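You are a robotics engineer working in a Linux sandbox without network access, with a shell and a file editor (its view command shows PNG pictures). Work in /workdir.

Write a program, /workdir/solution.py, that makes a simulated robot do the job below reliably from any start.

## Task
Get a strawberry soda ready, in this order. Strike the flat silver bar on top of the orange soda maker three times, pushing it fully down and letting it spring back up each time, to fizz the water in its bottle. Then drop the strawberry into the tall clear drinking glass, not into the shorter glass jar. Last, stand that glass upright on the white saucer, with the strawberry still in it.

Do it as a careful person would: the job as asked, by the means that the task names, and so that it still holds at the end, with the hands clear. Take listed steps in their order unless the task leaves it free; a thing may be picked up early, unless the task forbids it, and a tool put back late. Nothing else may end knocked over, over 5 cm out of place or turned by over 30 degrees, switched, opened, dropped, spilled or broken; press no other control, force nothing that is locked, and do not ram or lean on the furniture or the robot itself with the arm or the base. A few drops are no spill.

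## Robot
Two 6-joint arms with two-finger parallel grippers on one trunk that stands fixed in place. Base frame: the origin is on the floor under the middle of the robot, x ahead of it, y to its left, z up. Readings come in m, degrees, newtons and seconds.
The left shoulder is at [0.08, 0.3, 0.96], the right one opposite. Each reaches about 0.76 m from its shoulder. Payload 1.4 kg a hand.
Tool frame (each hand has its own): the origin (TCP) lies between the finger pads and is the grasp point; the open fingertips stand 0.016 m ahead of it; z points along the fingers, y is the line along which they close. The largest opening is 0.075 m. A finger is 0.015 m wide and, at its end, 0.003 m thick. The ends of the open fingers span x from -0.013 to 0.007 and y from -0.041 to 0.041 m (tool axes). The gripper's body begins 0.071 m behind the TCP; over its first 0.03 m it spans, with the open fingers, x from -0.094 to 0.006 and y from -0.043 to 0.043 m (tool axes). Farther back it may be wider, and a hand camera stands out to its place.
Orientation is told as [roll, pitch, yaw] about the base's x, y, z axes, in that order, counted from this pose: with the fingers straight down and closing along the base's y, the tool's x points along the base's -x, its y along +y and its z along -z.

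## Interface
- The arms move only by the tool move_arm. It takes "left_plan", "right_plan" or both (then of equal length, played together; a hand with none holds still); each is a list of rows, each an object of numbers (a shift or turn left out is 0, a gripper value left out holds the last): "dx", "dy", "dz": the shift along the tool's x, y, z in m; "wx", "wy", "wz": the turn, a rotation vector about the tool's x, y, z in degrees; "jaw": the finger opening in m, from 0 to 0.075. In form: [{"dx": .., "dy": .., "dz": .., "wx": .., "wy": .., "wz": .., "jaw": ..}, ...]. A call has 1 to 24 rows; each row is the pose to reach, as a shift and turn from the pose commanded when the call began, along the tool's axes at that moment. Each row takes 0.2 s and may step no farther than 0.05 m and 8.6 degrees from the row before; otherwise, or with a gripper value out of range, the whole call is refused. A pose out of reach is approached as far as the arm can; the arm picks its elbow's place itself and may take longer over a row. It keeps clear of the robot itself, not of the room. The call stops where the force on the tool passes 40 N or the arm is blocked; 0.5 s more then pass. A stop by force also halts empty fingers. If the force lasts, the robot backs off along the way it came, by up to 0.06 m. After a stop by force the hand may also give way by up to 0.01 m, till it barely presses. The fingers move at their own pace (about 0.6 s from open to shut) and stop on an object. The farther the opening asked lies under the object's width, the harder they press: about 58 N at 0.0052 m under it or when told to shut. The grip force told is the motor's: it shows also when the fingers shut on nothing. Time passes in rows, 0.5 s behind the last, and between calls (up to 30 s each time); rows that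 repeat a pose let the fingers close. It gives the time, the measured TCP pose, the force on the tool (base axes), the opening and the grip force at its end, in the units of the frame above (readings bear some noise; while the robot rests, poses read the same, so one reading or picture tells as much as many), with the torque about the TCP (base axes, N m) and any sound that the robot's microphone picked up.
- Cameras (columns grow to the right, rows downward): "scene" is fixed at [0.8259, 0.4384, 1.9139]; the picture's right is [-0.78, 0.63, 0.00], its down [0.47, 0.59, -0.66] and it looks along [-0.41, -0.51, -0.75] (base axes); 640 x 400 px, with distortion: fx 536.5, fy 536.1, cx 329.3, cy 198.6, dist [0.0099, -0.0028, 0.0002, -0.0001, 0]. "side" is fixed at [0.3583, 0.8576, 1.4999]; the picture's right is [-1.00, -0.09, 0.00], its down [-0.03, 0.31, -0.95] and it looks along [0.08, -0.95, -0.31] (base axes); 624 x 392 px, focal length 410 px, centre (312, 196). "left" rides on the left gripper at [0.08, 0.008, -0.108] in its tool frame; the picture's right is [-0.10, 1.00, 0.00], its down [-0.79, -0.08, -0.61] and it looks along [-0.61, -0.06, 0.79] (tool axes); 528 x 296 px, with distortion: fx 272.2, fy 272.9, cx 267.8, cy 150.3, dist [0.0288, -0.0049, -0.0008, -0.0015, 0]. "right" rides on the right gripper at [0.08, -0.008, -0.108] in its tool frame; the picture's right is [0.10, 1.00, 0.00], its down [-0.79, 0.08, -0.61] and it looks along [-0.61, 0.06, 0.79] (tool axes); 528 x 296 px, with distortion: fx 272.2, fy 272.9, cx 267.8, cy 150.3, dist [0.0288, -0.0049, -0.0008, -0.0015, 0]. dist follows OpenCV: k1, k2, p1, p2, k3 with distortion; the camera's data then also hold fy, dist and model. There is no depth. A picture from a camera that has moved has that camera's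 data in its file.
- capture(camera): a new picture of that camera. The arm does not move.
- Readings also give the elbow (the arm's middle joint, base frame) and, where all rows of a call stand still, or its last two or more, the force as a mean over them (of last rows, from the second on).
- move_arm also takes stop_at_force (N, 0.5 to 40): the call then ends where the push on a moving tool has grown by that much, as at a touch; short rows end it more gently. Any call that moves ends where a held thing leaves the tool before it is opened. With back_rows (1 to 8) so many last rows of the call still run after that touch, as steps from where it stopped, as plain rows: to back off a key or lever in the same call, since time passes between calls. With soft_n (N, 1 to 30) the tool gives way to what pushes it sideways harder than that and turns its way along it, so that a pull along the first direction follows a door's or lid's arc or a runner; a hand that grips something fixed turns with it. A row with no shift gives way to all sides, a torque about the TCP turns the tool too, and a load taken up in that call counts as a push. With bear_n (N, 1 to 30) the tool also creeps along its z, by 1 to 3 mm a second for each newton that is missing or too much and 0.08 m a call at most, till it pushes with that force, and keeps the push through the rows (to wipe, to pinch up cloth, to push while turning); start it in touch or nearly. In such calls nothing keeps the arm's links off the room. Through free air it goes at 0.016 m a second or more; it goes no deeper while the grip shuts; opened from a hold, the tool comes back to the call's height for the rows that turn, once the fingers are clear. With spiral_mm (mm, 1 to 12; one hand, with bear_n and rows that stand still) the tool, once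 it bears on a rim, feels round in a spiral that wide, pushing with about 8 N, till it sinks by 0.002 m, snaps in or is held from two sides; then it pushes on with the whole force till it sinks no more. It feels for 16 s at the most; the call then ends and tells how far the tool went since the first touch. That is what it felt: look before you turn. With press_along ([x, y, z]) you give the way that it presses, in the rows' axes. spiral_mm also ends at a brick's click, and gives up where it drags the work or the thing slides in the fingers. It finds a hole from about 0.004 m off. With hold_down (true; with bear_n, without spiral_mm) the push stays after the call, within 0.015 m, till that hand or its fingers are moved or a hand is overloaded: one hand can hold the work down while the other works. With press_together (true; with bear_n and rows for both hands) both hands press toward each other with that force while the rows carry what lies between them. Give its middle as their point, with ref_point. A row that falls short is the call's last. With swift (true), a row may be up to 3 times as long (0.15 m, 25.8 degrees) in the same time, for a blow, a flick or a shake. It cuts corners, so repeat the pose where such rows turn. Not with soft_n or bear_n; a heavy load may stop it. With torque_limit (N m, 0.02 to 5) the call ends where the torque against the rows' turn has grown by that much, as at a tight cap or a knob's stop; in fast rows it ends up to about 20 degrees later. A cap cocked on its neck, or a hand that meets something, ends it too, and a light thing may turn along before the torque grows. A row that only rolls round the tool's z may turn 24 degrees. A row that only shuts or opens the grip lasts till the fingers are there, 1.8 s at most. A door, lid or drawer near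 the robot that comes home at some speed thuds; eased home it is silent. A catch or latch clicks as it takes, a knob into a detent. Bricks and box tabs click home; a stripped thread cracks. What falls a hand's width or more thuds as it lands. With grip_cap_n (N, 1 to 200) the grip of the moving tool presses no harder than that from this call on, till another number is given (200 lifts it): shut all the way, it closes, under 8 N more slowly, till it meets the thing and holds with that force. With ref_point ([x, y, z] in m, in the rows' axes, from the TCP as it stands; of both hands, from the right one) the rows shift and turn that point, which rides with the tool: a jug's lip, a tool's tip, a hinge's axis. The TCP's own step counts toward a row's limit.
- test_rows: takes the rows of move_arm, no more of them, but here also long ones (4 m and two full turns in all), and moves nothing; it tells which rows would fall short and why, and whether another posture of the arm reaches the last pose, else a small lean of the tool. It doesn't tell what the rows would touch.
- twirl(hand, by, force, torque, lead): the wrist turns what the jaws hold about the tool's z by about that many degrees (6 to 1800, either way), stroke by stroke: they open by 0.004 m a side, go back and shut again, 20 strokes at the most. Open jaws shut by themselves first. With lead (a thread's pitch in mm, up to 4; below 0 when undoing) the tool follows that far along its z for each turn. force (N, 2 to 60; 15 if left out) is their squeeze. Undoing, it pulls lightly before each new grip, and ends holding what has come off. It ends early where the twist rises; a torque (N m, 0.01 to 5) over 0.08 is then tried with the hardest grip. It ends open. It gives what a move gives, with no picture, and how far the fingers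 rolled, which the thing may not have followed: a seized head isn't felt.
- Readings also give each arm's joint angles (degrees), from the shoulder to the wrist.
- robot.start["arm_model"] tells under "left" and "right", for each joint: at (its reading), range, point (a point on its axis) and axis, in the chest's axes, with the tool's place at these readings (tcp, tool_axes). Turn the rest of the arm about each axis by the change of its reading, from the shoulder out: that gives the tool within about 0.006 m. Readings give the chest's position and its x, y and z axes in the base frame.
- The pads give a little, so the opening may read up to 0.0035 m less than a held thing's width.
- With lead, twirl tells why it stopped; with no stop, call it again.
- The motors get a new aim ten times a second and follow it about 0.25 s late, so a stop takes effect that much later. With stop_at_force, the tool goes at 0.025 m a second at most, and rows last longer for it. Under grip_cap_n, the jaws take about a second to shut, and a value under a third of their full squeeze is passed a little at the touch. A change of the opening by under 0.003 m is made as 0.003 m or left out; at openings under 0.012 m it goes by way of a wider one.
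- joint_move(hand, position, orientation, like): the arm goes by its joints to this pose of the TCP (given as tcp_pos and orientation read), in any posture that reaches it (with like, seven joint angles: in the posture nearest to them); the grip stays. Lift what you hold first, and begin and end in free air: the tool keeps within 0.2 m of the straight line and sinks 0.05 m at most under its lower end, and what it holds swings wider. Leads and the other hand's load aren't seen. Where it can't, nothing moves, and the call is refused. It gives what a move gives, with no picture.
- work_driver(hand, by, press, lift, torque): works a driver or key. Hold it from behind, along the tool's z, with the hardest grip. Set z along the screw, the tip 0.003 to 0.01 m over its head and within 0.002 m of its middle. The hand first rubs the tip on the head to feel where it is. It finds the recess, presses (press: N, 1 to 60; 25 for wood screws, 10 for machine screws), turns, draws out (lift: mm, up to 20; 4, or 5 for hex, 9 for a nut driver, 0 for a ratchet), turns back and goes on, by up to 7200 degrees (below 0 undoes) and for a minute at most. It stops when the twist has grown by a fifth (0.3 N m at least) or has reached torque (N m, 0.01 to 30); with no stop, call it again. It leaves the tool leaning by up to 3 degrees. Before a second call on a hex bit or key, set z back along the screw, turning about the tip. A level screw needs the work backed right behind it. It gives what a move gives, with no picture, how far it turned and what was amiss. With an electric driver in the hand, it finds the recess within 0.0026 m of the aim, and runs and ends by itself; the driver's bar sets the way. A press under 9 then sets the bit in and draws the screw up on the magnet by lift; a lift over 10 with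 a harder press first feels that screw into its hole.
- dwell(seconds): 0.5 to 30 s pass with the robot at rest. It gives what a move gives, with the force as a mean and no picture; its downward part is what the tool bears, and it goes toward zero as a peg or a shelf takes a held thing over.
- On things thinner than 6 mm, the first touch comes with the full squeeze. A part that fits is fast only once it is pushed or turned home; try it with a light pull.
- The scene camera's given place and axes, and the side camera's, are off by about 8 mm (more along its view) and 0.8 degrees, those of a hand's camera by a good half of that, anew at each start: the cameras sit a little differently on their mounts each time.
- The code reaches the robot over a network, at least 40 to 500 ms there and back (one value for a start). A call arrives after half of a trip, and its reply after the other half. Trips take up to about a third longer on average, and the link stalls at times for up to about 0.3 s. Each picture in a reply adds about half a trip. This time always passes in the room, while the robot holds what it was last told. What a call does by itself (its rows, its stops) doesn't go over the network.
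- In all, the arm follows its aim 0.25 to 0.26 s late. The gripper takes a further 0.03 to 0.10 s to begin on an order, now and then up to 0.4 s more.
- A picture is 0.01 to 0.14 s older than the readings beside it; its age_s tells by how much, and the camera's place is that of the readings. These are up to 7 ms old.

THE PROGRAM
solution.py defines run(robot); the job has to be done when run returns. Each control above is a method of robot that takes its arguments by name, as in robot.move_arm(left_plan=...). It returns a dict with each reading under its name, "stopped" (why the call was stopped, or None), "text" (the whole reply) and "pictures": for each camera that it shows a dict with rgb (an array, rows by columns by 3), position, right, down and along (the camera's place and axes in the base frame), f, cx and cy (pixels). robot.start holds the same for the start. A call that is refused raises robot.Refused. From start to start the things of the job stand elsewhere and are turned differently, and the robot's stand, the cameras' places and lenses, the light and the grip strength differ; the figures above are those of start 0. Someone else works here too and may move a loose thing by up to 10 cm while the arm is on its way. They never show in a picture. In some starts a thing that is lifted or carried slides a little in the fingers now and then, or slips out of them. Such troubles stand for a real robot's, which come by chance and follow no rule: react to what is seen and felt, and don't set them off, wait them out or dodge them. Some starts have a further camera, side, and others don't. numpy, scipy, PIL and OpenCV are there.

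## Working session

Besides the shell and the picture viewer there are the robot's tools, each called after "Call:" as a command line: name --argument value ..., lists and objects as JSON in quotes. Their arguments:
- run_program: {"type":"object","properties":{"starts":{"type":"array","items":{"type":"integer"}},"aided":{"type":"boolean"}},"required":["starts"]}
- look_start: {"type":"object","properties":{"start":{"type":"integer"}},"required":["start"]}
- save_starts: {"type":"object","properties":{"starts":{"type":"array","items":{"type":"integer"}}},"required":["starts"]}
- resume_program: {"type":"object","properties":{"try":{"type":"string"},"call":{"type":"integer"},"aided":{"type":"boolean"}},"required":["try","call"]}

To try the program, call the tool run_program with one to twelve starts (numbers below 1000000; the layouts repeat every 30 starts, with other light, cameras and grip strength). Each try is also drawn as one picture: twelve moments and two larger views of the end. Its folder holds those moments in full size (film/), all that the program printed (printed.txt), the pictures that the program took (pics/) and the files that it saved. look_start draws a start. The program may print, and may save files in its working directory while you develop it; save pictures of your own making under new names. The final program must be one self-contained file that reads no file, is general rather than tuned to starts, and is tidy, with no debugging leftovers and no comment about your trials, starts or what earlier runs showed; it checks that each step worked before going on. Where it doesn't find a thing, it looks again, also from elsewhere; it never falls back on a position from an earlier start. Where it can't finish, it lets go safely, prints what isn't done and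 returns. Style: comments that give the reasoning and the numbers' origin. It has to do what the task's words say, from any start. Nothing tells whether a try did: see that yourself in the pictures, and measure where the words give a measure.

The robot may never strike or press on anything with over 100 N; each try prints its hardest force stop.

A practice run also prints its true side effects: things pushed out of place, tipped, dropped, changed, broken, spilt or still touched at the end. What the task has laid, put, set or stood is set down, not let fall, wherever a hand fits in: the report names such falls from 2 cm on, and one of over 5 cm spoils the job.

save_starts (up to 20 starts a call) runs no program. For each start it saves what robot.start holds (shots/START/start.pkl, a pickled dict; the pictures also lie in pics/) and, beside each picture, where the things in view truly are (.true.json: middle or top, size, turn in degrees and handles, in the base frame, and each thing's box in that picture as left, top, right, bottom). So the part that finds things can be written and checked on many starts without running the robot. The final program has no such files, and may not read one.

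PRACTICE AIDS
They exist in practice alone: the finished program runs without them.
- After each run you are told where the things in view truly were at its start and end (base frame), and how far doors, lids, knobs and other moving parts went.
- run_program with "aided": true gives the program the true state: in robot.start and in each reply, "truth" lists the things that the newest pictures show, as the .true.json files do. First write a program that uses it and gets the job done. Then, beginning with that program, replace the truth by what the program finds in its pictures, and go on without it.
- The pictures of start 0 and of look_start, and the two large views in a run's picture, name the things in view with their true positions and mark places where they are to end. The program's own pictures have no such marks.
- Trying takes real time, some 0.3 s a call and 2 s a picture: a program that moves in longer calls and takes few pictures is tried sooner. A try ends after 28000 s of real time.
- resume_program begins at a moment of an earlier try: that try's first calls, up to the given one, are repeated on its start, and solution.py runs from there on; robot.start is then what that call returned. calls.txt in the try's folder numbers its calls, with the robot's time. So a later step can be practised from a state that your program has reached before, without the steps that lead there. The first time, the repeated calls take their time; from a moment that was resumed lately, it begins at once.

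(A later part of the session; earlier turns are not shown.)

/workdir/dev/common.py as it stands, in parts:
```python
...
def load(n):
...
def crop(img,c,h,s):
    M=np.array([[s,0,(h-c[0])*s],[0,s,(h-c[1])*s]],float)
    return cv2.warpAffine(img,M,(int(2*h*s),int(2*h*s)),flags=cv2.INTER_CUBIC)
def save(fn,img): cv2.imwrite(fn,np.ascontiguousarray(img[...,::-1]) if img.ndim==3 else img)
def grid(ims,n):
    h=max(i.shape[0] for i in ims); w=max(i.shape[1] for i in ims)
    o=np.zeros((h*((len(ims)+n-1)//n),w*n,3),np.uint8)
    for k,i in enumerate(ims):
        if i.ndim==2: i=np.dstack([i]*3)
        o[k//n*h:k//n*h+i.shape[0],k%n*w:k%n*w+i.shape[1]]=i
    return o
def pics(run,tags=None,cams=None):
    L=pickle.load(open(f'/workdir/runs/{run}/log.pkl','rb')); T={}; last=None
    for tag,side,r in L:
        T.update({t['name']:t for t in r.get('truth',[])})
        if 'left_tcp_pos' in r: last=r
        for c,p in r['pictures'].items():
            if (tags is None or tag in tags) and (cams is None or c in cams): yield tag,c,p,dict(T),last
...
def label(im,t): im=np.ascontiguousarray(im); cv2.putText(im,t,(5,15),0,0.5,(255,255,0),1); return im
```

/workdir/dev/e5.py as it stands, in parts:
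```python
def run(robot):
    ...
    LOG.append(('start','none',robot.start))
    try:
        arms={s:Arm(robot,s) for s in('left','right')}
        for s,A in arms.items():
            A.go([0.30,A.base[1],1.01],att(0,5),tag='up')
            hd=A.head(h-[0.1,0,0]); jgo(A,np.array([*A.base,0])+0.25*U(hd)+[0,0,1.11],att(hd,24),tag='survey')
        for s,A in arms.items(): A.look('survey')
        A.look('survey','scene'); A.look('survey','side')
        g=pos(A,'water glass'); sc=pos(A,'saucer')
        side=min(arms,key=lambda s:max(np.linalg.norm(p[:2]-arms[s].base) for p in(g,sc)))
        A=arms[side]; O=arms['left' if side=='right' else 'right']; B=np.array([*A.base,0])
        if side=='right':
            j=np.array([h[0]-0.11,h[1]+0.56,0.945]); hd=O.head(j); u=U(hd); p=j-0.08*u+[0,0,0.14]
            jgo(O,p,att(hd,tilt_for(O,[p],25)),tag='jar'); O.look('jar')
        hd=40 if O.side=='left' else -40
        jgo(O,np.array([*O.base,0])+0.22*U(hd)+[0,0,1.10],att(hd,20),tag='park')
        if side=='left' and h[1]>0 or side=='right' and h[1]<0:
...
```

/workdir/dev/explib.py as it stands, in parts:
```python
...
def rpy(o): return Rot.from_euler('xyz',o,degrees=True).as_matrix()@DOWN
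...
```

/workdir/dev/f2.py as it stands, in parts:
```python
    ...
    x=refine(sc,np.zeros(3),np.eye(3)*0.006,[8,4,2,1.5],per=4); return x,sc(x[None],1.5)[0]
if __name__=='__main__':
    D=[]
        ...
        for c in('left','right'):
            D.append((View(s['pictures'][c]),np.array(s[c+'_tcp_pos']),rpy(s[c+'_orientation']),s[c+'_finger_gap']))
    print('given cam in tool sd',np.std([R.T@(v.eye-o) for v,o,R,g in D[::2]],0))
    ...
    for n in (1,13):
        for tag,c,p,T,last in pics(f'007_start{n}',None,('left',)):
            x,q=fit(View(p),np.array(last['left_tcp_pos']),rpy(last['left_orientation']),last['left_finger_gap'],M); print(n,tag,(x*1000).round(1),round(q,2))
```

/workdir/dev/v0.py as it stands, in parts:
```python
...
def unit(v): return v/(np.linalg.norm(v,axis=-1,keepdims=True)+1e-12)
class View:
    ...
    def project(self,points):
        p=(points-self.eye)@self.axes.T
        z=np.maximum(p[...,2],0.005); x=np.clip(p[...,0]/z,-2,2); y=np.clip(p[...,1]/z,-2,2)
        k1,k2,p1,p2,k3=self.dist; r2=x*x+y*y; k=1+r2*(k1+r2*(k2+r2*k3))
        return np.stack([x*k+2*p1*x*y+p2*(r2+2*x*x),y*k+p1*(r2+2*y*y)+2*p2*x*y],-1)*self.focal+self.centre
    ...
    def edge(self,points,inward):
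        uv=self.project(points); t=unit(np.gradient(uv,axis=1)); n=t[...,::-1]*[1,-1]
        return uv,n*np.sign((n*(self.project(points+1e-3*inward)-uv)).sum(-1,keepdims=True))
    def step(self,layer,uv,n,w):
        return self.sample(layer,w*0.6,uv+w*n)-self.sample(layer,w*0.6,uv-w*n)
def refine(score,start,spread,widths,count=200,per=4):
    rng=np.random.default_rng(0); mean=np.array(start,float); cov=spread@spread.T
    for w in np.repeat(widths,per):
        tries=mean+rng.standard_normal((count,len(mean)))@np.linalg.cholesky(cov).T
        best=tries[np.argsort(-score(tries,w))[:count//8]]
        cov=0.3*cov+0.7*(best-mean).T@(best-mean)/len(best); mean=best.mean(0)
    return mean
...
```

View /workdir/dev/z.png

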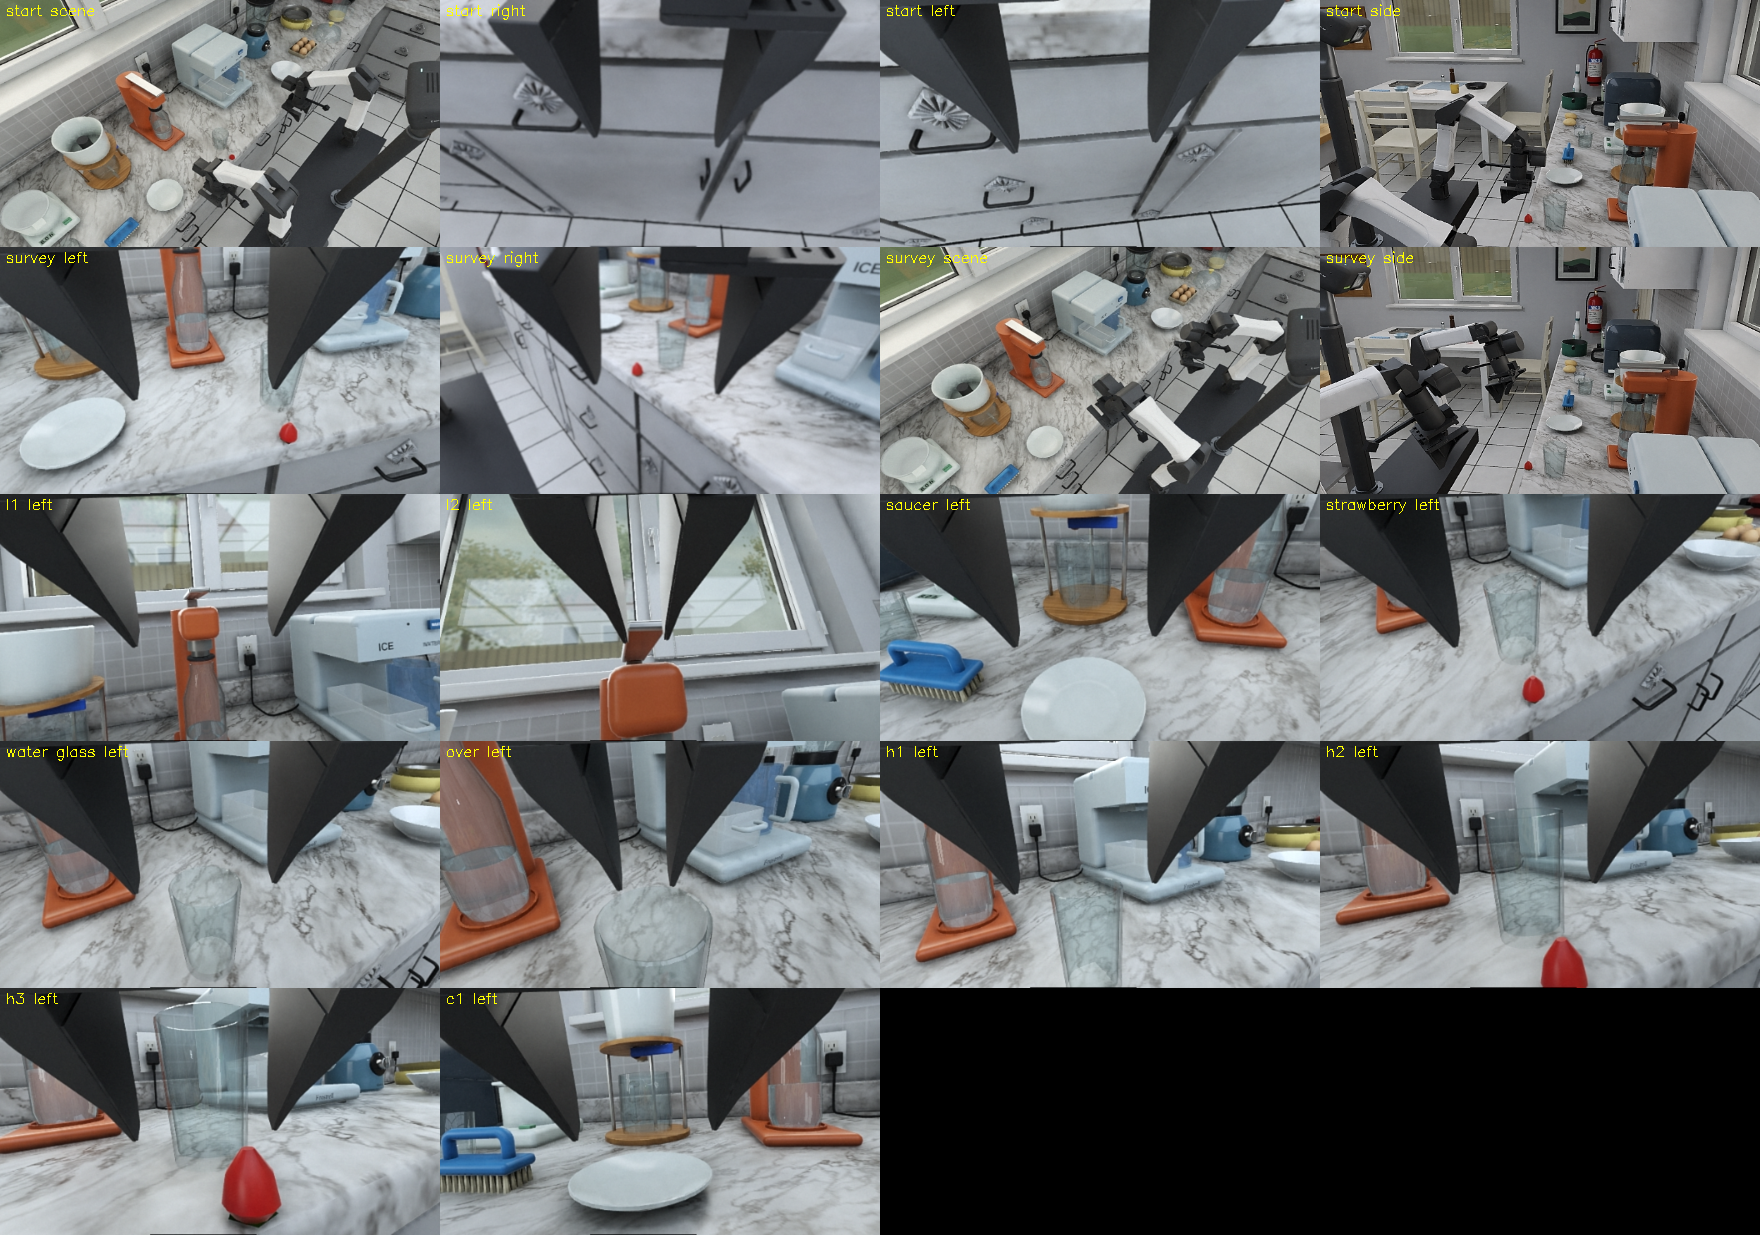

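```bash
cd /workdir/dev; cat > v1.py <<'E'
from v0 import *
from common import load,save,grid,poly,label,pics,crop
from explib import rpy
from f2 import fit as fingerfit
IN=np.array([(-0.004,0.0004,0.016),(-0.013,-0.0012,0),(-0.024,-0.0004,-0.0125),(-0.035,0.0012,-0.025),(-0.06,0.0016,-0.04)])
OUT=np.array([(0.004,0.0046,0.015),(0.0045,0.0066,0),(0.005,0.0122,-0.02),(0.006,0.0198,-0.04)])
TIP=np.array([(0.003,0.0,0.016),(0.003,0.003,0.016)])
MS={}
def mount(n,c):
    if (n,c) not in MS:
        s,t=load(n); MS[n,c]=fingerfit(View(s['pictures'][c]),np.array(s[c+'_tcp_pos']),rpy(s[c+'_orientation']),s[c+'_finger_gap'],[IN,OUT,TIP])[0]
    return MS[n,c]
def handview(n,c,p,last):
    R=rpy(last[c+'_orientation']); o=np.array(last[c+'_tcp_pos']); gap=last[c+'_finger_gap']
    v=View(p,R@mount(n,c)); m=np.zeros(v.open.shape,np.uint8)
    for sg in(1,-1):
        K=np.vstack([IN,OUT,[(0.007,0.026,-0.06),(-0.08,0,-0.06),(-0.08,0.026,-0.06),(0.007,0,-0.06)]])
        uv=v.project(o+((K+[0,gap/2,0])*[1,sg,1])@R.T); cv2.fillConvexPoly(m,cv2.convexHull(np.round(uv).astype(np.int32)),1)
    v.open=cv2.dilate(m,np.ones((7,7),np.uint8))==0; v.tcp=o; v.R=R
    return v
class Stance:
    def __init__(s,view,X):
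        s.foot=X[:,None,:3]; s.up=unit(np.c_[X[:,3:5],np.ones(len(X))])[:,None]
        e=view.eye-s.foot; s.height=(e*s.up).sum(-1,keepdims=True); e=e-s.height*s.up
        s.dist=np.linalg.norm(e,axis=-1,keepdims=True); s.near=unit(e); s.side=np.cross(s.up,s.near)
    def at(s,r,a,h): return s.foot+r*(np.cos(a)*s.near+np.sin(a)*s.side)+h*s.up
def span(a,b,n): return a+(b-a)*((np.arange(n)+0.5)/n)[:,None]
G=dict(top=0.036,bot=0.030,h=0.11,floor=0.008,wall=0.0025)
def glass_edges(v,X,G=G,n=12):
    s=Stance(v,X); rad=lambda h:G['bot']+(G['top']-G['bot'])*h/G['h']
    t=np.arccos(np.clip(rad(s.height)/s.dist,-0.99,0.99)); h=span(0.004,G['h']-0.002,n)
    out=[]
    for sg in(1,-1): out.append(v.edge(s.at(rad(h),sg*t,h),-sg*s.side))
    for a in(span(-t*0.85,t*0.85,n),np.pi+span(-(np.pi-t)*0.85,(np.pi-t)*0.85,n)):
        P=s.at(G['top'],a,G['h']); out.append(v.edge(P,s.at(G['bot'],a,0)-P))
    a=span(-t*0.85,t*0.85,n); P=s.at(G['bot'],a,0); out.append(v.edge(P,s.at(G['top'],a,G['h'])-P))
    return out
def psi(t): return np.nan_to_num(t/(1+(t/2)**4))
EXP=[0.04,0.04,0.02,0.02,0.03]
def glass_score(v,X,w,G=G):
    return np.mean([psi(v.step('tint',uv,n,w)/e).mean(1) for (uv,n),e in zip(glass_edges(v,X,G),EXP)],0)
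if __name__=='__main__':
    ims=[]
    for n in(1,2,3,8,13,17):
        for tag,c,p,T,last in pics(f'007_start{n}',('water glass','over','h2','h3')):
            v=handview(n,c,p,last); g=np.array(T['water glass']['centre'])-[0,0,0.055]
            d=np.linalg.norm(g+[0,0,0.055]-v.eye); k=272/d
            x=refine(lambda X,w:glass_score(v,X,w),np.r_[g,0,0],np.diag([.01,.01,.01,.04,.04]),[0.008*k,0.005*k,0.003*k,0.002*k],per=4)
            print(n,tag,((x[:3]-g)*1000).round(1),np.degrees(x[3:]).round(1),glass_score(v,x[None],0.002*k).round(2),[round(float(np.nanmedian(v.step('tint',uv,m,0.002*k))),3) for uv,m in glass_edges(v,x[None])],[round(float(np.nanmedian(v.step('light',uv,m,0.002*k))),2) for uv,m in glass_edges(v,x[None])])
            t=cv2.GaussianBlur(v.layers['tint'],(0,0),1.2); im=np.dstack([np.clip((t-np.median(t))*1800+80,0,255).astype(np.uint8)]*3); im[~v.open]=(60,0,0)
            for uv,m in glass_edges(v,x[None]):
                for q in uv[0]: cv2.circle(im,tuple(np.round(q).astype(int)),1,(255,0,0),-1)
            ims.append(label(im[::-1,::-1][:,100:428],f'{n} {tag}'))
    save('z.png',grid(ims,6))
E
time python3 v1.py 2>&1 | grep -v -i warn
```

```text
  print(n,tag,((x[:3]-g)*1000).round(1),np.degrees(x[3:]).round(1),glass_score(v,x[None],0.002*k).round(2),[round(float(np.nanmedian(v.step('tint',uv,m,0.002*k))),3) for uv,m in glass_edges(v,x[None])],[round(float(np.nanmedian(v.step('light',uv,m,0.002*k))),2) for uv,m in glass_edges(v,x[None])])
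1 water glass [ 24.5 -13.6   1.9] [-4.1  1.9] [0.51] [0.017, 0.016, 0.013, 0.016, 0.011] [-0.17, -0.17, -0.07, -0.05, 0.05]
1 over [ 19.9 -13.1   0.8] [-4.2  1.9] [0.3] [0.013, 0.01, 0.009, 0.016, nan] [-0.1, -0.11, -0.07, -0.01, nan]
1 h2 [ 18.7 -11.7  17.8] [-1.6  0. ] [0.61] [0.018, 0.049, 0.017, 0.01, 0.021] [-0.17, 0.04, -0.04, -0.05, -0.1]
1 h3 [12.2 -9.1 18.5] [-0.6  0. ] [0.66] [0.015, 0.073, 0.022, 0.02, 0.023] [-0.13, -0.06, -0.06, -0.16, -0.05]
2 water glass [ 17.6  -0.5 -11.4] [-0.9  0.3] [0.56] [0.015, 0.02, 0.013, 0.02, 0.013] [-0.21, -0.17, -0.12, 0.01, 0.01]
2 over [11.3 -1.4 -8.2] [-1.1  0.1] [0.33] [0.008, 0.012, 0.013, 0.017, nan] [-0.21, -0.15, -0.13, -0.0, nan]
2 h2 [21.9  1.   1.3] [-4.2 -0.2] [0.75] [0.024, 0.052, 0.021, 0.02, 0.019] [-0.13, 0.04, -0.01, 0.07, -0.16]
2 h3 [23.3  0.8  7. ] [-12.5  -0.8] [0.7] [0.024, 0.051, 0.018, 0.015, 0.02] [-0.1, -0.09, -0.12, -0.11, -0.11]
3 water glass [ 23.2 -13.2  -2.5] [-1.8  0.8] [0.5] [0.012, 0.021, 0.012, 0.018, 0.013] [-0.2, -0.09, 0.01, 0.02, 0.05]
3 over [ 14.7 -13.9   1.2] [-1.7  3.7] [0.37] [0.008, 0.065, 0.021, 0.018, nan] [-0.16, 0.06, -0.01, 0.03, nan]
3 h2 [ 22.  -14.5  14.8] [-7.7  5.3] [0.71] [0.021, 0.051, 0.02, 0.021, 0.014] [0.04, 0.08, -0.07, -0.07, -0.1]
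3 h3 [19.6 -9.3 14.2] [0.5 4.3] [0.58] [0.021, 0.034, 0.019, 0.009, 0.014] [0.13, -0.12, -0.09, -0.06, -0.07]
8 water glass [ 30.  -17.5  -0. ] [ 10.  -17.1] [0.35] [0.015, 0.016, 0.011, 0.012, nan] [0.09, -0.01, -0.03, -0.04, nan]
8 over [ 54.6 -29.1   1.3] [ 6.5 -7.7] [0.37] [0.004, 0.012, 0.017, 0.018, nan] [0.0, 0.04, -0.06, -0.06, nan]
8 h2 [ 20.3 -20.8  10.7] [-3.9 -3.5] [0.52] [0.019, 0.022, 0.017, 0.009, 0.023] [-0.18, 0.13, -0.19, -0.02, -0.02]
8 h3 [ 34.  -25.1  12. ] [-17.5   2.2] [0.53] [0.015, 0.025, 0.013, 0.008, 0.023] [-0.08, 0.07, 0.14, 0.14, -0.03]
13 water glass [ 20.3 -40.2 -11.1] [-0.5  4.6] [0.32] [0.017, 0.018, 0.009, 0.005, 0.012] [0.05, 0.08, 0.01, -0.02, 0.21]
13 over [ 79.4 -78.3  -9.4] [  1.4 -15.7] [0.38] [-0.002, 0.006, 0.019, 0.017, nan] [0.0, 0.06, -0.15, -0.17, nan]
13 h2 [ 14.3 -25.2  10.7] [1.3 3.4] [0.54] [0.019, 0.028, 0.017, 0.007, 0.019] [-0.17, 0.1, -0.04, -0.0, -0.07]
13 h3 [ -1.4 -11.9  11.3] [10.5 -4.4] [0.48] [0.007, 0.03, 0.014, 0.006, 0.019] [-0.13, 0.11, -0.55, 0.02, -0.07]
17 water glass [25.5 -8.6 -3.2] [-3.7 -0.9] [0.44] [0.018, 0.012, 0.011, 0.012, 0.013] [-0.15, -0.17, -0.06, -0.02, 0.01]
17 over [ 37.4 -18.3 -11.2] [-9.2  2.7] [0.35] [0.017, 0.036, 0.01, 0.01, nan] [-0.01, 0.17, -0.08, -0.01, nan]
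17 h2 [22.7 -9.4 14.4] [-2.4 -1.1] [0.63] [0.014, 0.057, 0.016, 0.013, 0.014] [-0.08, -0.06, -0.05, -0.01, -0.1]
17 h3 [15.8 -6.7 15.1] [-1.1 -3.1] [0.63] [0.005, 0.06, 0.02, 0.013, 0.017] [-0.11, -0.07, -0.08, -0.03, -0.14]
real	0m2.774s
user	0m2.805s
sys	0m0.084s
```

View /workdir/dev/z.png

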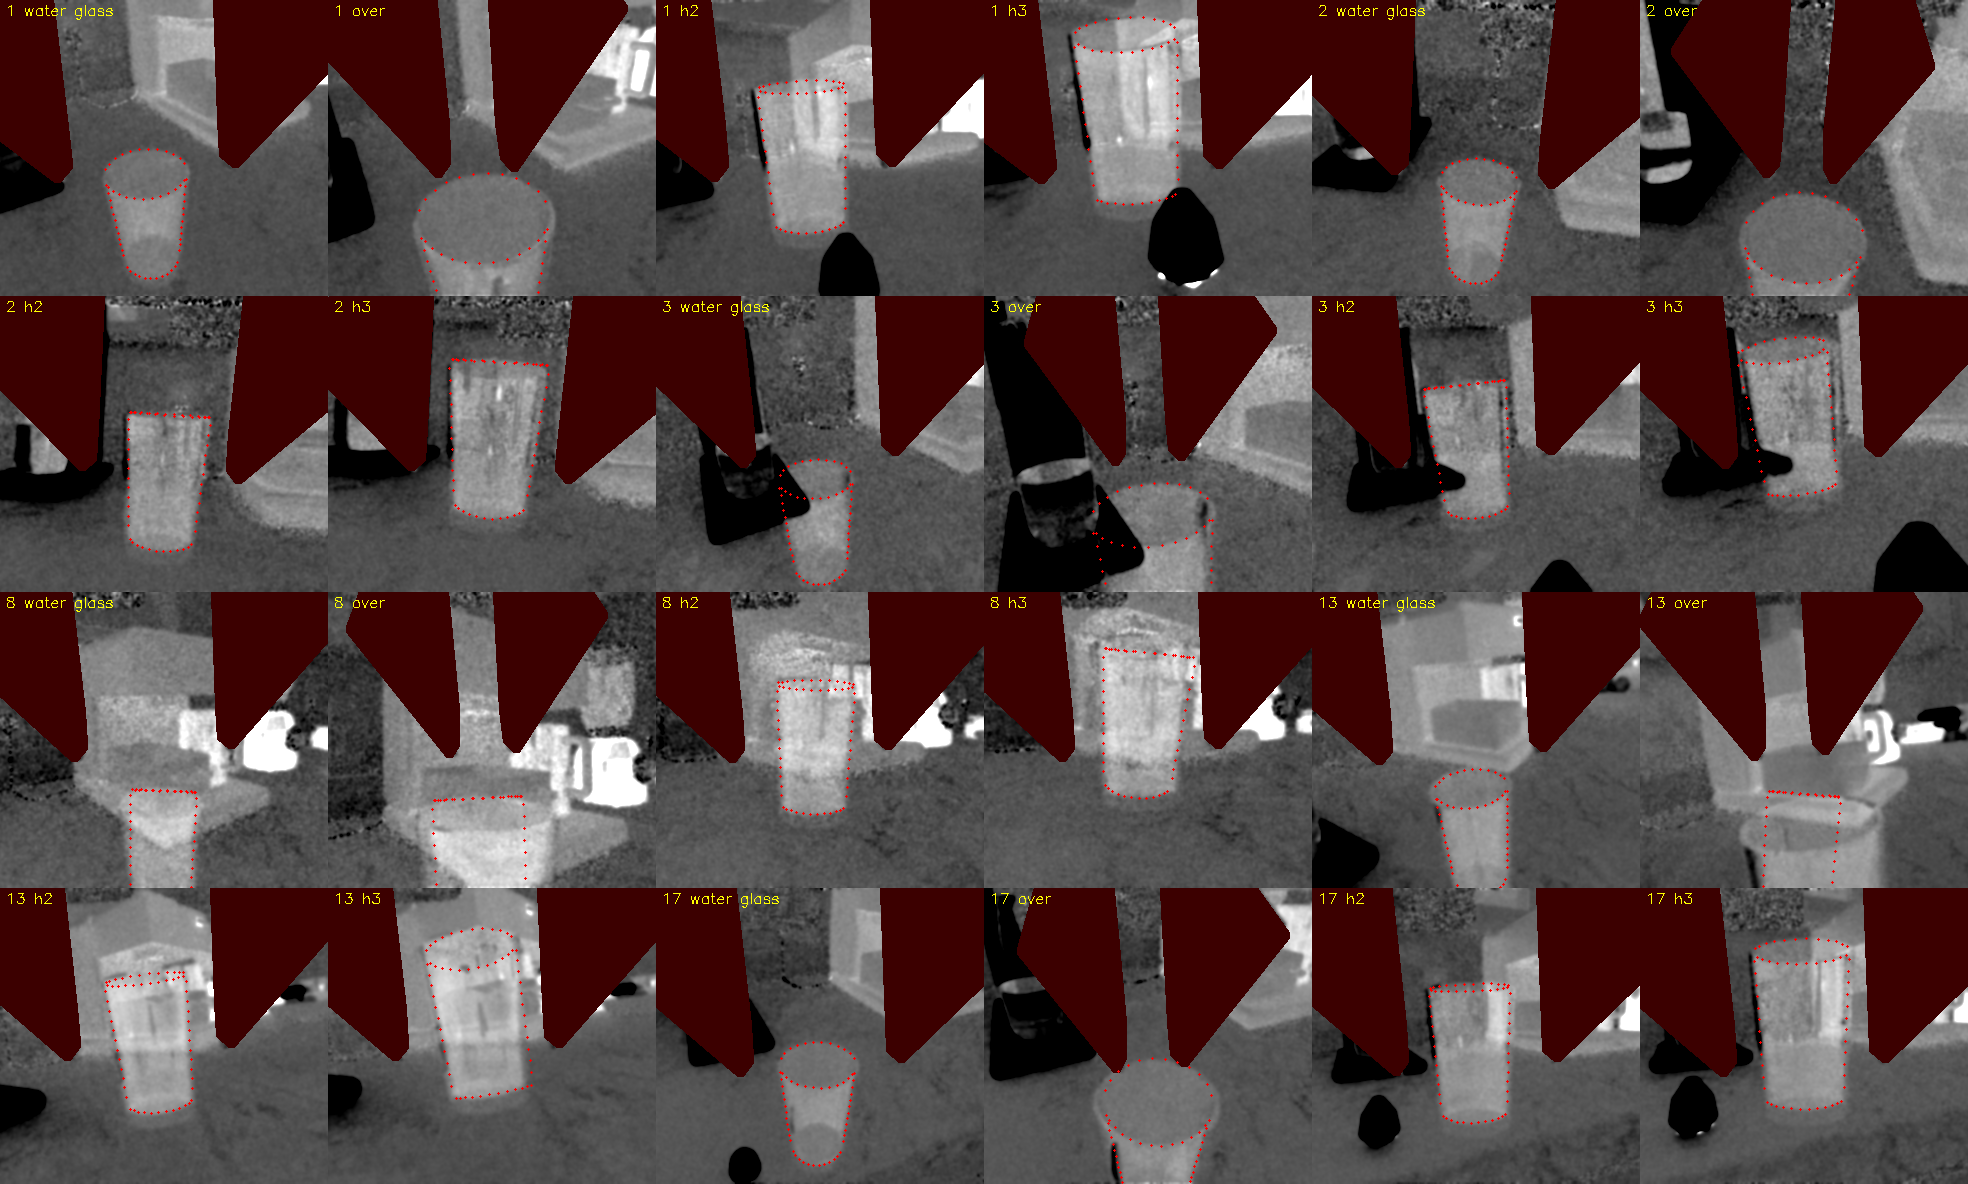

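```bash
cd /workdir/dev; cat > v2.py <<'E'
import warnings; warnings.simplefilter('ignore')
from v1 import *
G=dict(top=0.036,bot=0.030,h=0.11,floor=0.009,wall=0.003)
def glass_edges(v,X,G=G,n=12):
    s=Stance(v,X); out=[]
    for inset,low in((0,0),(G['wall'],G['floor'])):
        rad=lambda h:G['bot']-inset+(G['top']-G['bot'])*h/G['h']
        t=np.arccos(np.clip(rad(s.height)/s.dist,-0.99,0.99)); h=span(low+0.002,G['h']-0.002,n)
        for sg in(1,-1): out.append(v.edge(s.at(rad(h),sg*t,h),-sg*s.side))
        near=span(-t*0.85,t*0.85,n); far=np.pi+span(-(np.pi-t)*0.85,(np.pi-t)*0.85,n)
        for a,h,h2 in((near,low,G['h']),(far,G['h'],0) if inset==0 else (near,G['h'],0)):
            P=s.at(rad(h),a,h); out.append(v.edge(P,s.at(rad(h2),a,h2)-P))
    P=s.at(rad(low),far,low); out.append(v.edge(P,s.at(rad(0.11),far,0.11)-P))
    return out
names='oL oR oB farrim iL iR iB nearrim farfloor'.split()
EXP=np.array([0.02]*9)
def prior(v,X):
    s=Stance(v,X); return ((s.height[:,0,0]-(v.eye[2]-COUNTER))/0.012)**2+(X[:,3:5]**2).sum(1)/0.06**2
def glass_score(v,X,w,G=G):
    return np.mean([psi(v.step('tint',uv,n,w)/e).mean(1) for (uv,n),e in zip(glass_edges(v,X,G),EXP)],0)-0.01*prior(v,X)
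if __name__=='__main__':
    D=[]
    for n in(1,2,3,8,13,17):
        for tag,c,p,T,last in pics(f'007_start{n}',('water glass','h1','h2','h3')):
            v=handview(n,c,p,last); g=np.array(T['water glass']['centre'])-[0,0,0.055]
            D.append((n,tag,v,g,272/np.linalg.norm(g+[0,0,0.055]-v.eye)))
    def fit(v,g,k,G): return refine(lambda X,w:glass_score(v,X,w,G),np.r_[g,0,0],np.diag([.01,.01,.01,.04,.04]),[0.008*k,0.005*k,0.003*k,0.0015*k],per=4)
    X=[fit(*d[2:],G) for d in D]
    def tot(G):
        X2=[refine(lambda Y,w:glass_score(d[2],Y,w,G),x,np.diag([.002,.002,.002,.015,.015]),[0.0015*d[4]],per=6,count=120) for d,x in zip(D,X)]
        return np.mean([glass_score(d[2],x[None],0.0015*d[4],G)[0] for d,x in zip(D,X2)]),X2
    for it in range(2):
        for key,st in(('bot',0.0007),('floor',0.0015),('wall',0.0005),('top',0.0005)):
            R=[(tot({**G,key:G[key]+st*k}),G[key]+st*k) for k in(-2,-1,0,1,2)]
            print(key,[(round(r[1],4),round(r[0][0],3)) for r in R]); b=max(R,key=lambda r:r[0][0]); G[key]=b[1]; X=b[0][1]
    ims=[]
    for (n,tag,v,g,k),x in zip(D,X):
        m=np.array([0,0,0.055]); up=unit(np.r_[x[3:],1])
        print(n,tag,((x[:3]+0.055*up-g-m)*1000).round(1),'dd',round(1000*(np.linalg.norm(x[:3]+0.055*up-v.eye)-np.linalg.norm(g+m-v.eye)),1),np.degrees(x[3:]).round(1),glass_score(v,x[None],0.0015*k,G).round(2),[int(np.nan_to_num(np.nanmedian(v.step('tint',uv,m,0.0015*k)))*1000) for uv,m in glass_edges(v,x[None],G)])
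        t=cv2.GaussianBlur(v.layers['tint'],(0,0),1.2); im=np.dstack([np.clip((t-np.median(t))*1800+80,0,255).astype(np.uint8)]*3); im[~v.open]=(60,0,0)
        for uv,m in glass_edges(v,x[None],G):
            for q in uv[0]: cv2.circle(im,tuple(np.round(q).astype(int)),0,(255,0,0),-1)
        ims.append(label(im[::-1,::-1][:,100:428],f'{n} {tag}'))
    save('z.png',grid(ims,6))
E
time python3 v2.py 2>&1
```

```text
bot [(0.0286, np.float64(0.457)), (0.0293, np.float64(0.456)), (0.03, np.float64(0.452)), (0.0307, np.float64(0.446)), (0.0314, np.float64(0.439))]
floor [(0.006, np.float64(0.455)), (0.0075, np.float64(0.459)), (0.009, np.float64(0.458)), (0.0105, np.float64(0.455)), (0.012, np.float64(0.45))]
wall [(0.002, np.float64(0.473)), (0.0025, np.float64(0.467)), (0.003, np.float64(0.459)), (0.0035, np.float64(0.448)), (0.004, np.float64(0.435))]
top [(0.035, np.float64(0.475)), (0.0355, np.float64(0.476)), (0.036, np.float64(0.474)), (0.0365, np.float64(0.467)), (0.037, np.float64(0.462))]
bot [(0.0272, np.float64(0.471)), (0.0279, np.float64(0.476)), (0.0286, np.float64(0.476)), (0.0293, np.float64(0.473)), (0.03, np.float64(0.466))]
floor [(0.0045, np.float64(0.475)), (0.006, np.float64(0.474)), (0.0075, np.float64(0.476)), (0.009, np.float64(0.475)), (0.0105, np.float64(0.469))]
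wall [(0.001, np.float64(0.484)), (0.0015, np.float64(0.48)), (0.002, np.float64(0.476)), (0.0025, np.float64(0.468)), (0.003, np.float64(0.459))]
top [(0.0345, np.float64(0.491)), (0.035, np.float64(0.491)), (0.0355, np.float64(0.487)), (0.036, np.float64(0.475)), (0.0365, np.float64(0.48))]
1 water glass [10.2 -7.1  6.8] dd 4.2 [-2.3  1.5] [0.47] [12, 11, 4, 11, 13, 14, 9, 9, 2]
1 h1 [ 7.3 -6.1 26.3] dd -3.6 [-4.2  1.4] [0.37] [16, 18, 3, 6, 17, 14, 0, 2, 0]
1 h2 [ 14.3 -10.   17.8] dd 14.8 [-0.7  0.6] [0.5] [13, 27, 18, 8, 9, 15, 2, 15, 0]
1 h3 [ 8.1 -8.2 17.8] dd 10.8 [-0.3  0.1] [0.53] [10, 34, 16, 20, 12, 16, 3, 17, 1]
2 water glass [ 7.  -0.3 -5.2] dd 8.6 [-1.1 -0. ] [0.53] [15, 12, 6, 17, 16, 17, 5, 13, 0]
2 h1 [11.4 -0.3 -4.6] dd 12.1 [-1.3 -1. ] [0.46] [18, 20, 0, 13, 15, 15, 0, 15, 3]
2 h2 [19.4  4.7 -0.5] dd 19.5 [-0.1  1.7] [0.57] [14, 23, 13, 17, 13, 45, 2, 14, 1]
2 h3 [ 4.7 -1.7 -0.3] dd 4.5 [-0.2  0.5] [0.64] [21, 38, 1, 12, 20, 25, 19, 20, -2]
3 water glass [ 9.9 -7.7  3.2] dd 7.2 [-1.1  0.8] [0.45] [14, 10, 5, 14, 10, 16, 10, 10, 4]
3 h1 [ 30.8 -15.4  -1.8] dd 31.6 [1.5 3.3] [0.48] [18, 35, 12, 2, 17, 18, 2, 14, 1]
3 h2 [23.6 -9.8 12.3] dd 24.2 [0.4 3. ] [0.56] [17, 48, 11, 9, 27, 33, 3, 18, 0]
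3 h3 [18.2 -5.3 14.1] dd 18.9 [-0.8  1.2] [0.5] [25, 52, 10, 12, 32, 57, 5, 15, -12]
8 water glass [ 19.  -14.3   1.6] dd 19.2 [ 0.3 -0.7] [0.35] [16, 17, 0, 14, 10, 16, 0, 3, 2]
8 h1 [ 14.6 -14.9   2.9] dd 17.3 [-3.3  0.6] [0.44] [14, 15, 12, 15, 14, 16, 4, 12, -3]
8 h2 [ 22.8 -27.5  -6. ] dd 35.6 [-1.8 -3.6] [0.46] [16, 19, 9, 0, 19, 18, 3, 4, 3]
8 h3 [ 15.7 -18.9   3.5] dd 24.0 [-4.3 -2.2] [0.5] [17, 20, -1, 2, 20, 21, 19, 7, 0]
13 water glass [  9.2 -23.5 -11.3] dd 25.8 [ 3.6 -0.4] [0.36] [14, 16, 0, 0, 15, 15, 0, 8, 4]
13 h1 [  9.7 -21.8   2.2] dd 19.5 [0.7 2.9] [0.43] [17, 16, 14, 13, 17, 21, 5, -1, 0]
13 h2 [ 12.9 -17.6  11.1] dd 20.4 [1.4 3.1] [0.65] [20, 27, 18, 6, 20, 28, 3, 18, -1]
13 h3 [ 13.  -19.1   1.4] dd 22.9 [2.  1.5] [0.55] [18, 25, 2, 1, 20, 26, 19, 4, -1]
17 water glass [12.7 -4.5  1.2] dd 8.9 [-2.2 -1.8] [0.44] [14, 7, 2, 6, 15, 9, 11, 9, 7]
17 h1 [11.6 -3.1  8.4] dd 6.4 [-2.6 -2.5] [0.42] [13, 14, 0, 15, 15, 13, 0, 10, 1]
17 h2 [ 18.1 -10.1  14.4] dd 18.3 [-1.6 -1.1] [0.57] [15, 45, 12, 8, 15, 22, 3, 14, 1]
17 h3 [15.1 -9.6 14.9] dd 16.9 [-0.2 -1.7] [0.56] [13, 48, 14, 10, 20, 30, 5, 11, 1]
real	0m33.095s
user	0m33.004s
sys	0m0.106s
```

View /workdir/dev/z.png

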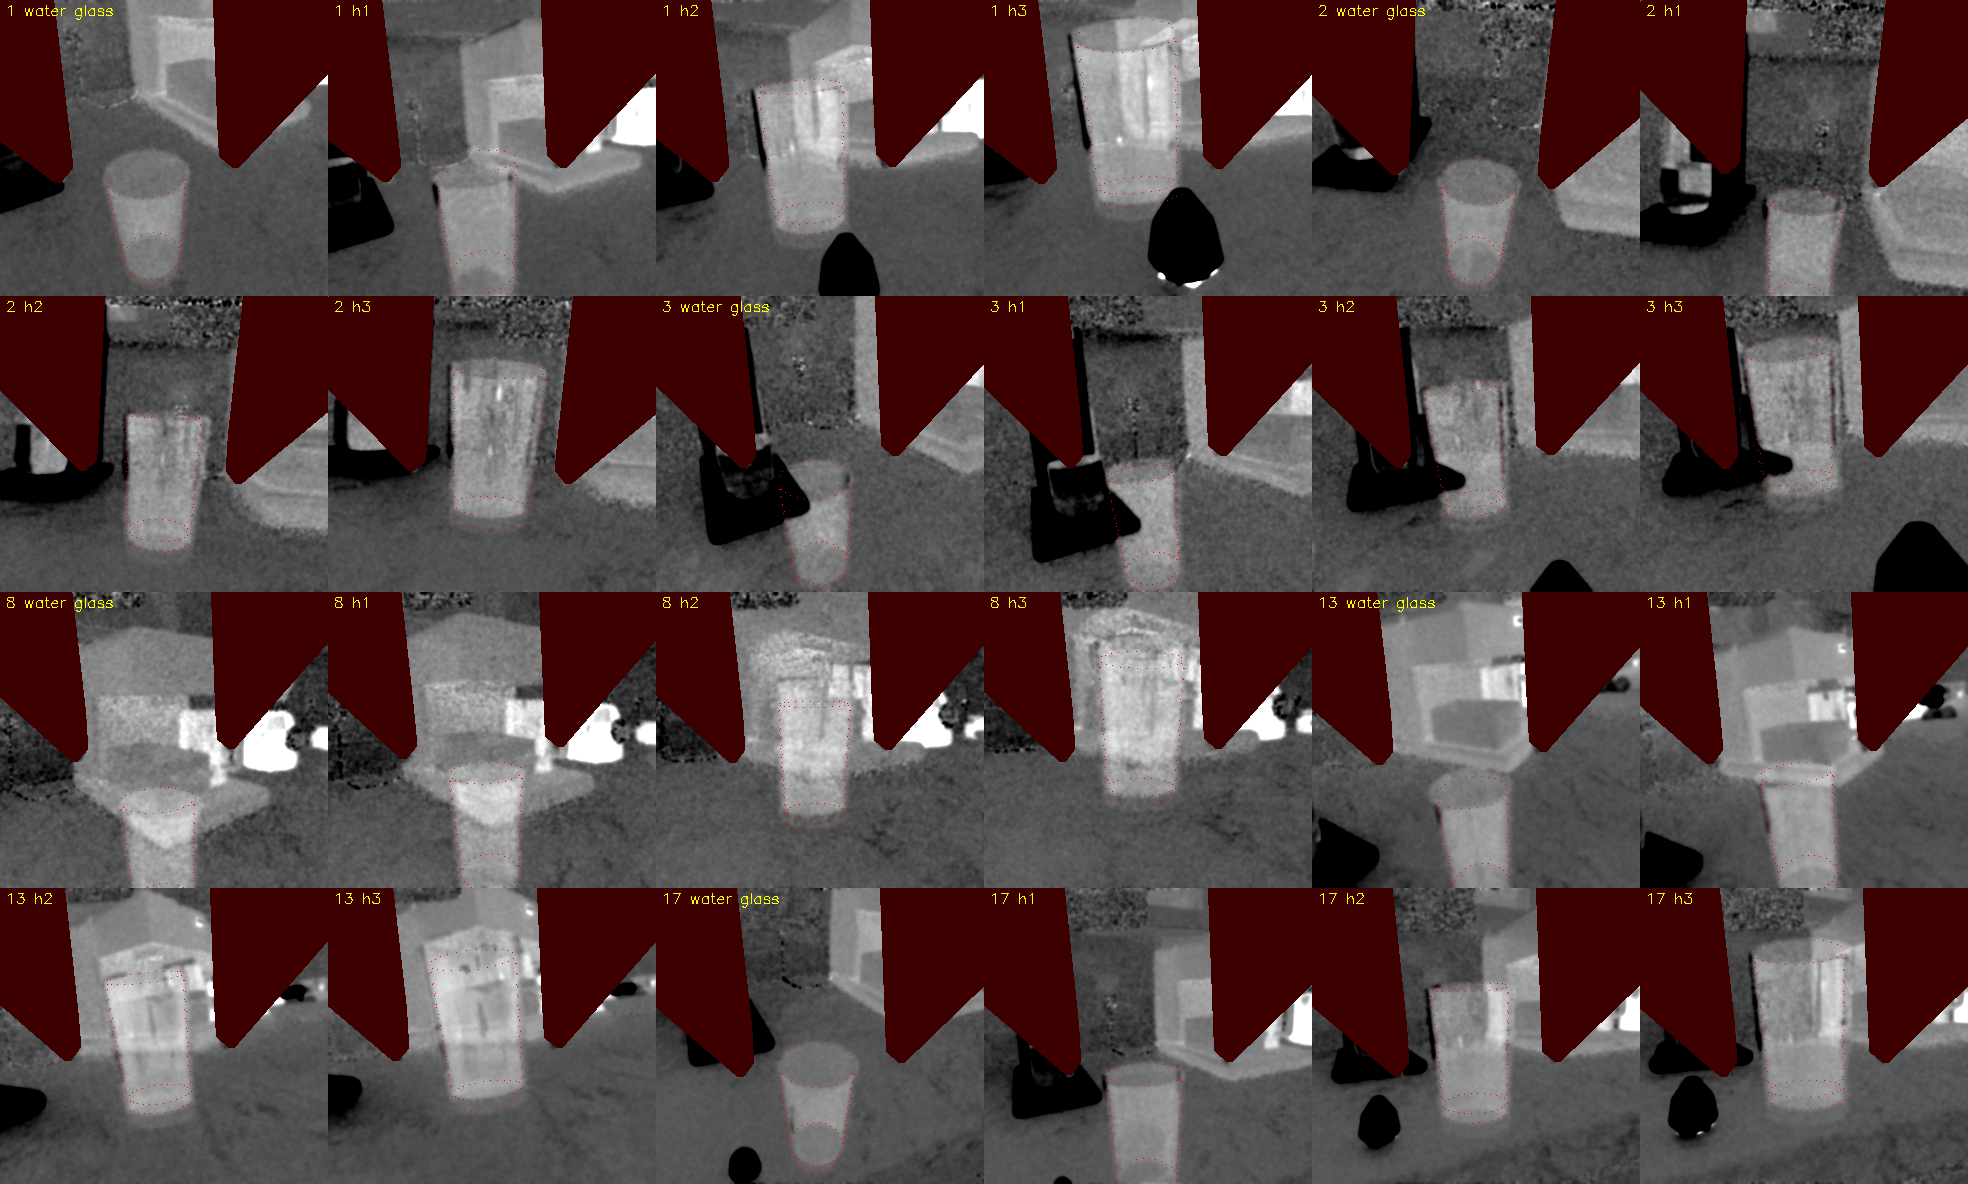

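```bash
cd /workdir/dev; cat > t1.py <<'E'
from v1 import *
ims=[];ims2=[]
for n,tg,c0,h in((2,'h3',(255,155),110),(1,'water glass',(282,82),80),(17,'h3',(280,160),110),(17,'over',(255,50),80)):
    for tag,c,p,T,last in pics(f'007_start{n}',(tg,)):
        v=handview(n,c,p,last)
        t=cv2.GaussianBlur(v.layers['tint'],(0,0),0.8); im=np.dstack([np.clip((t-np.median(t))*2500+70,0,255).astype(np.uint8)]*3)
        ims.append(crop(im,c0,h,240/h)[::-1,::-1]); ims2.append(crop(p['rgb'],c0,h,240/h)[::-1,::-1])
save('z.png',grid(ims+ims2,4))
E
python3 t1.py
```

```text
(no output)
```

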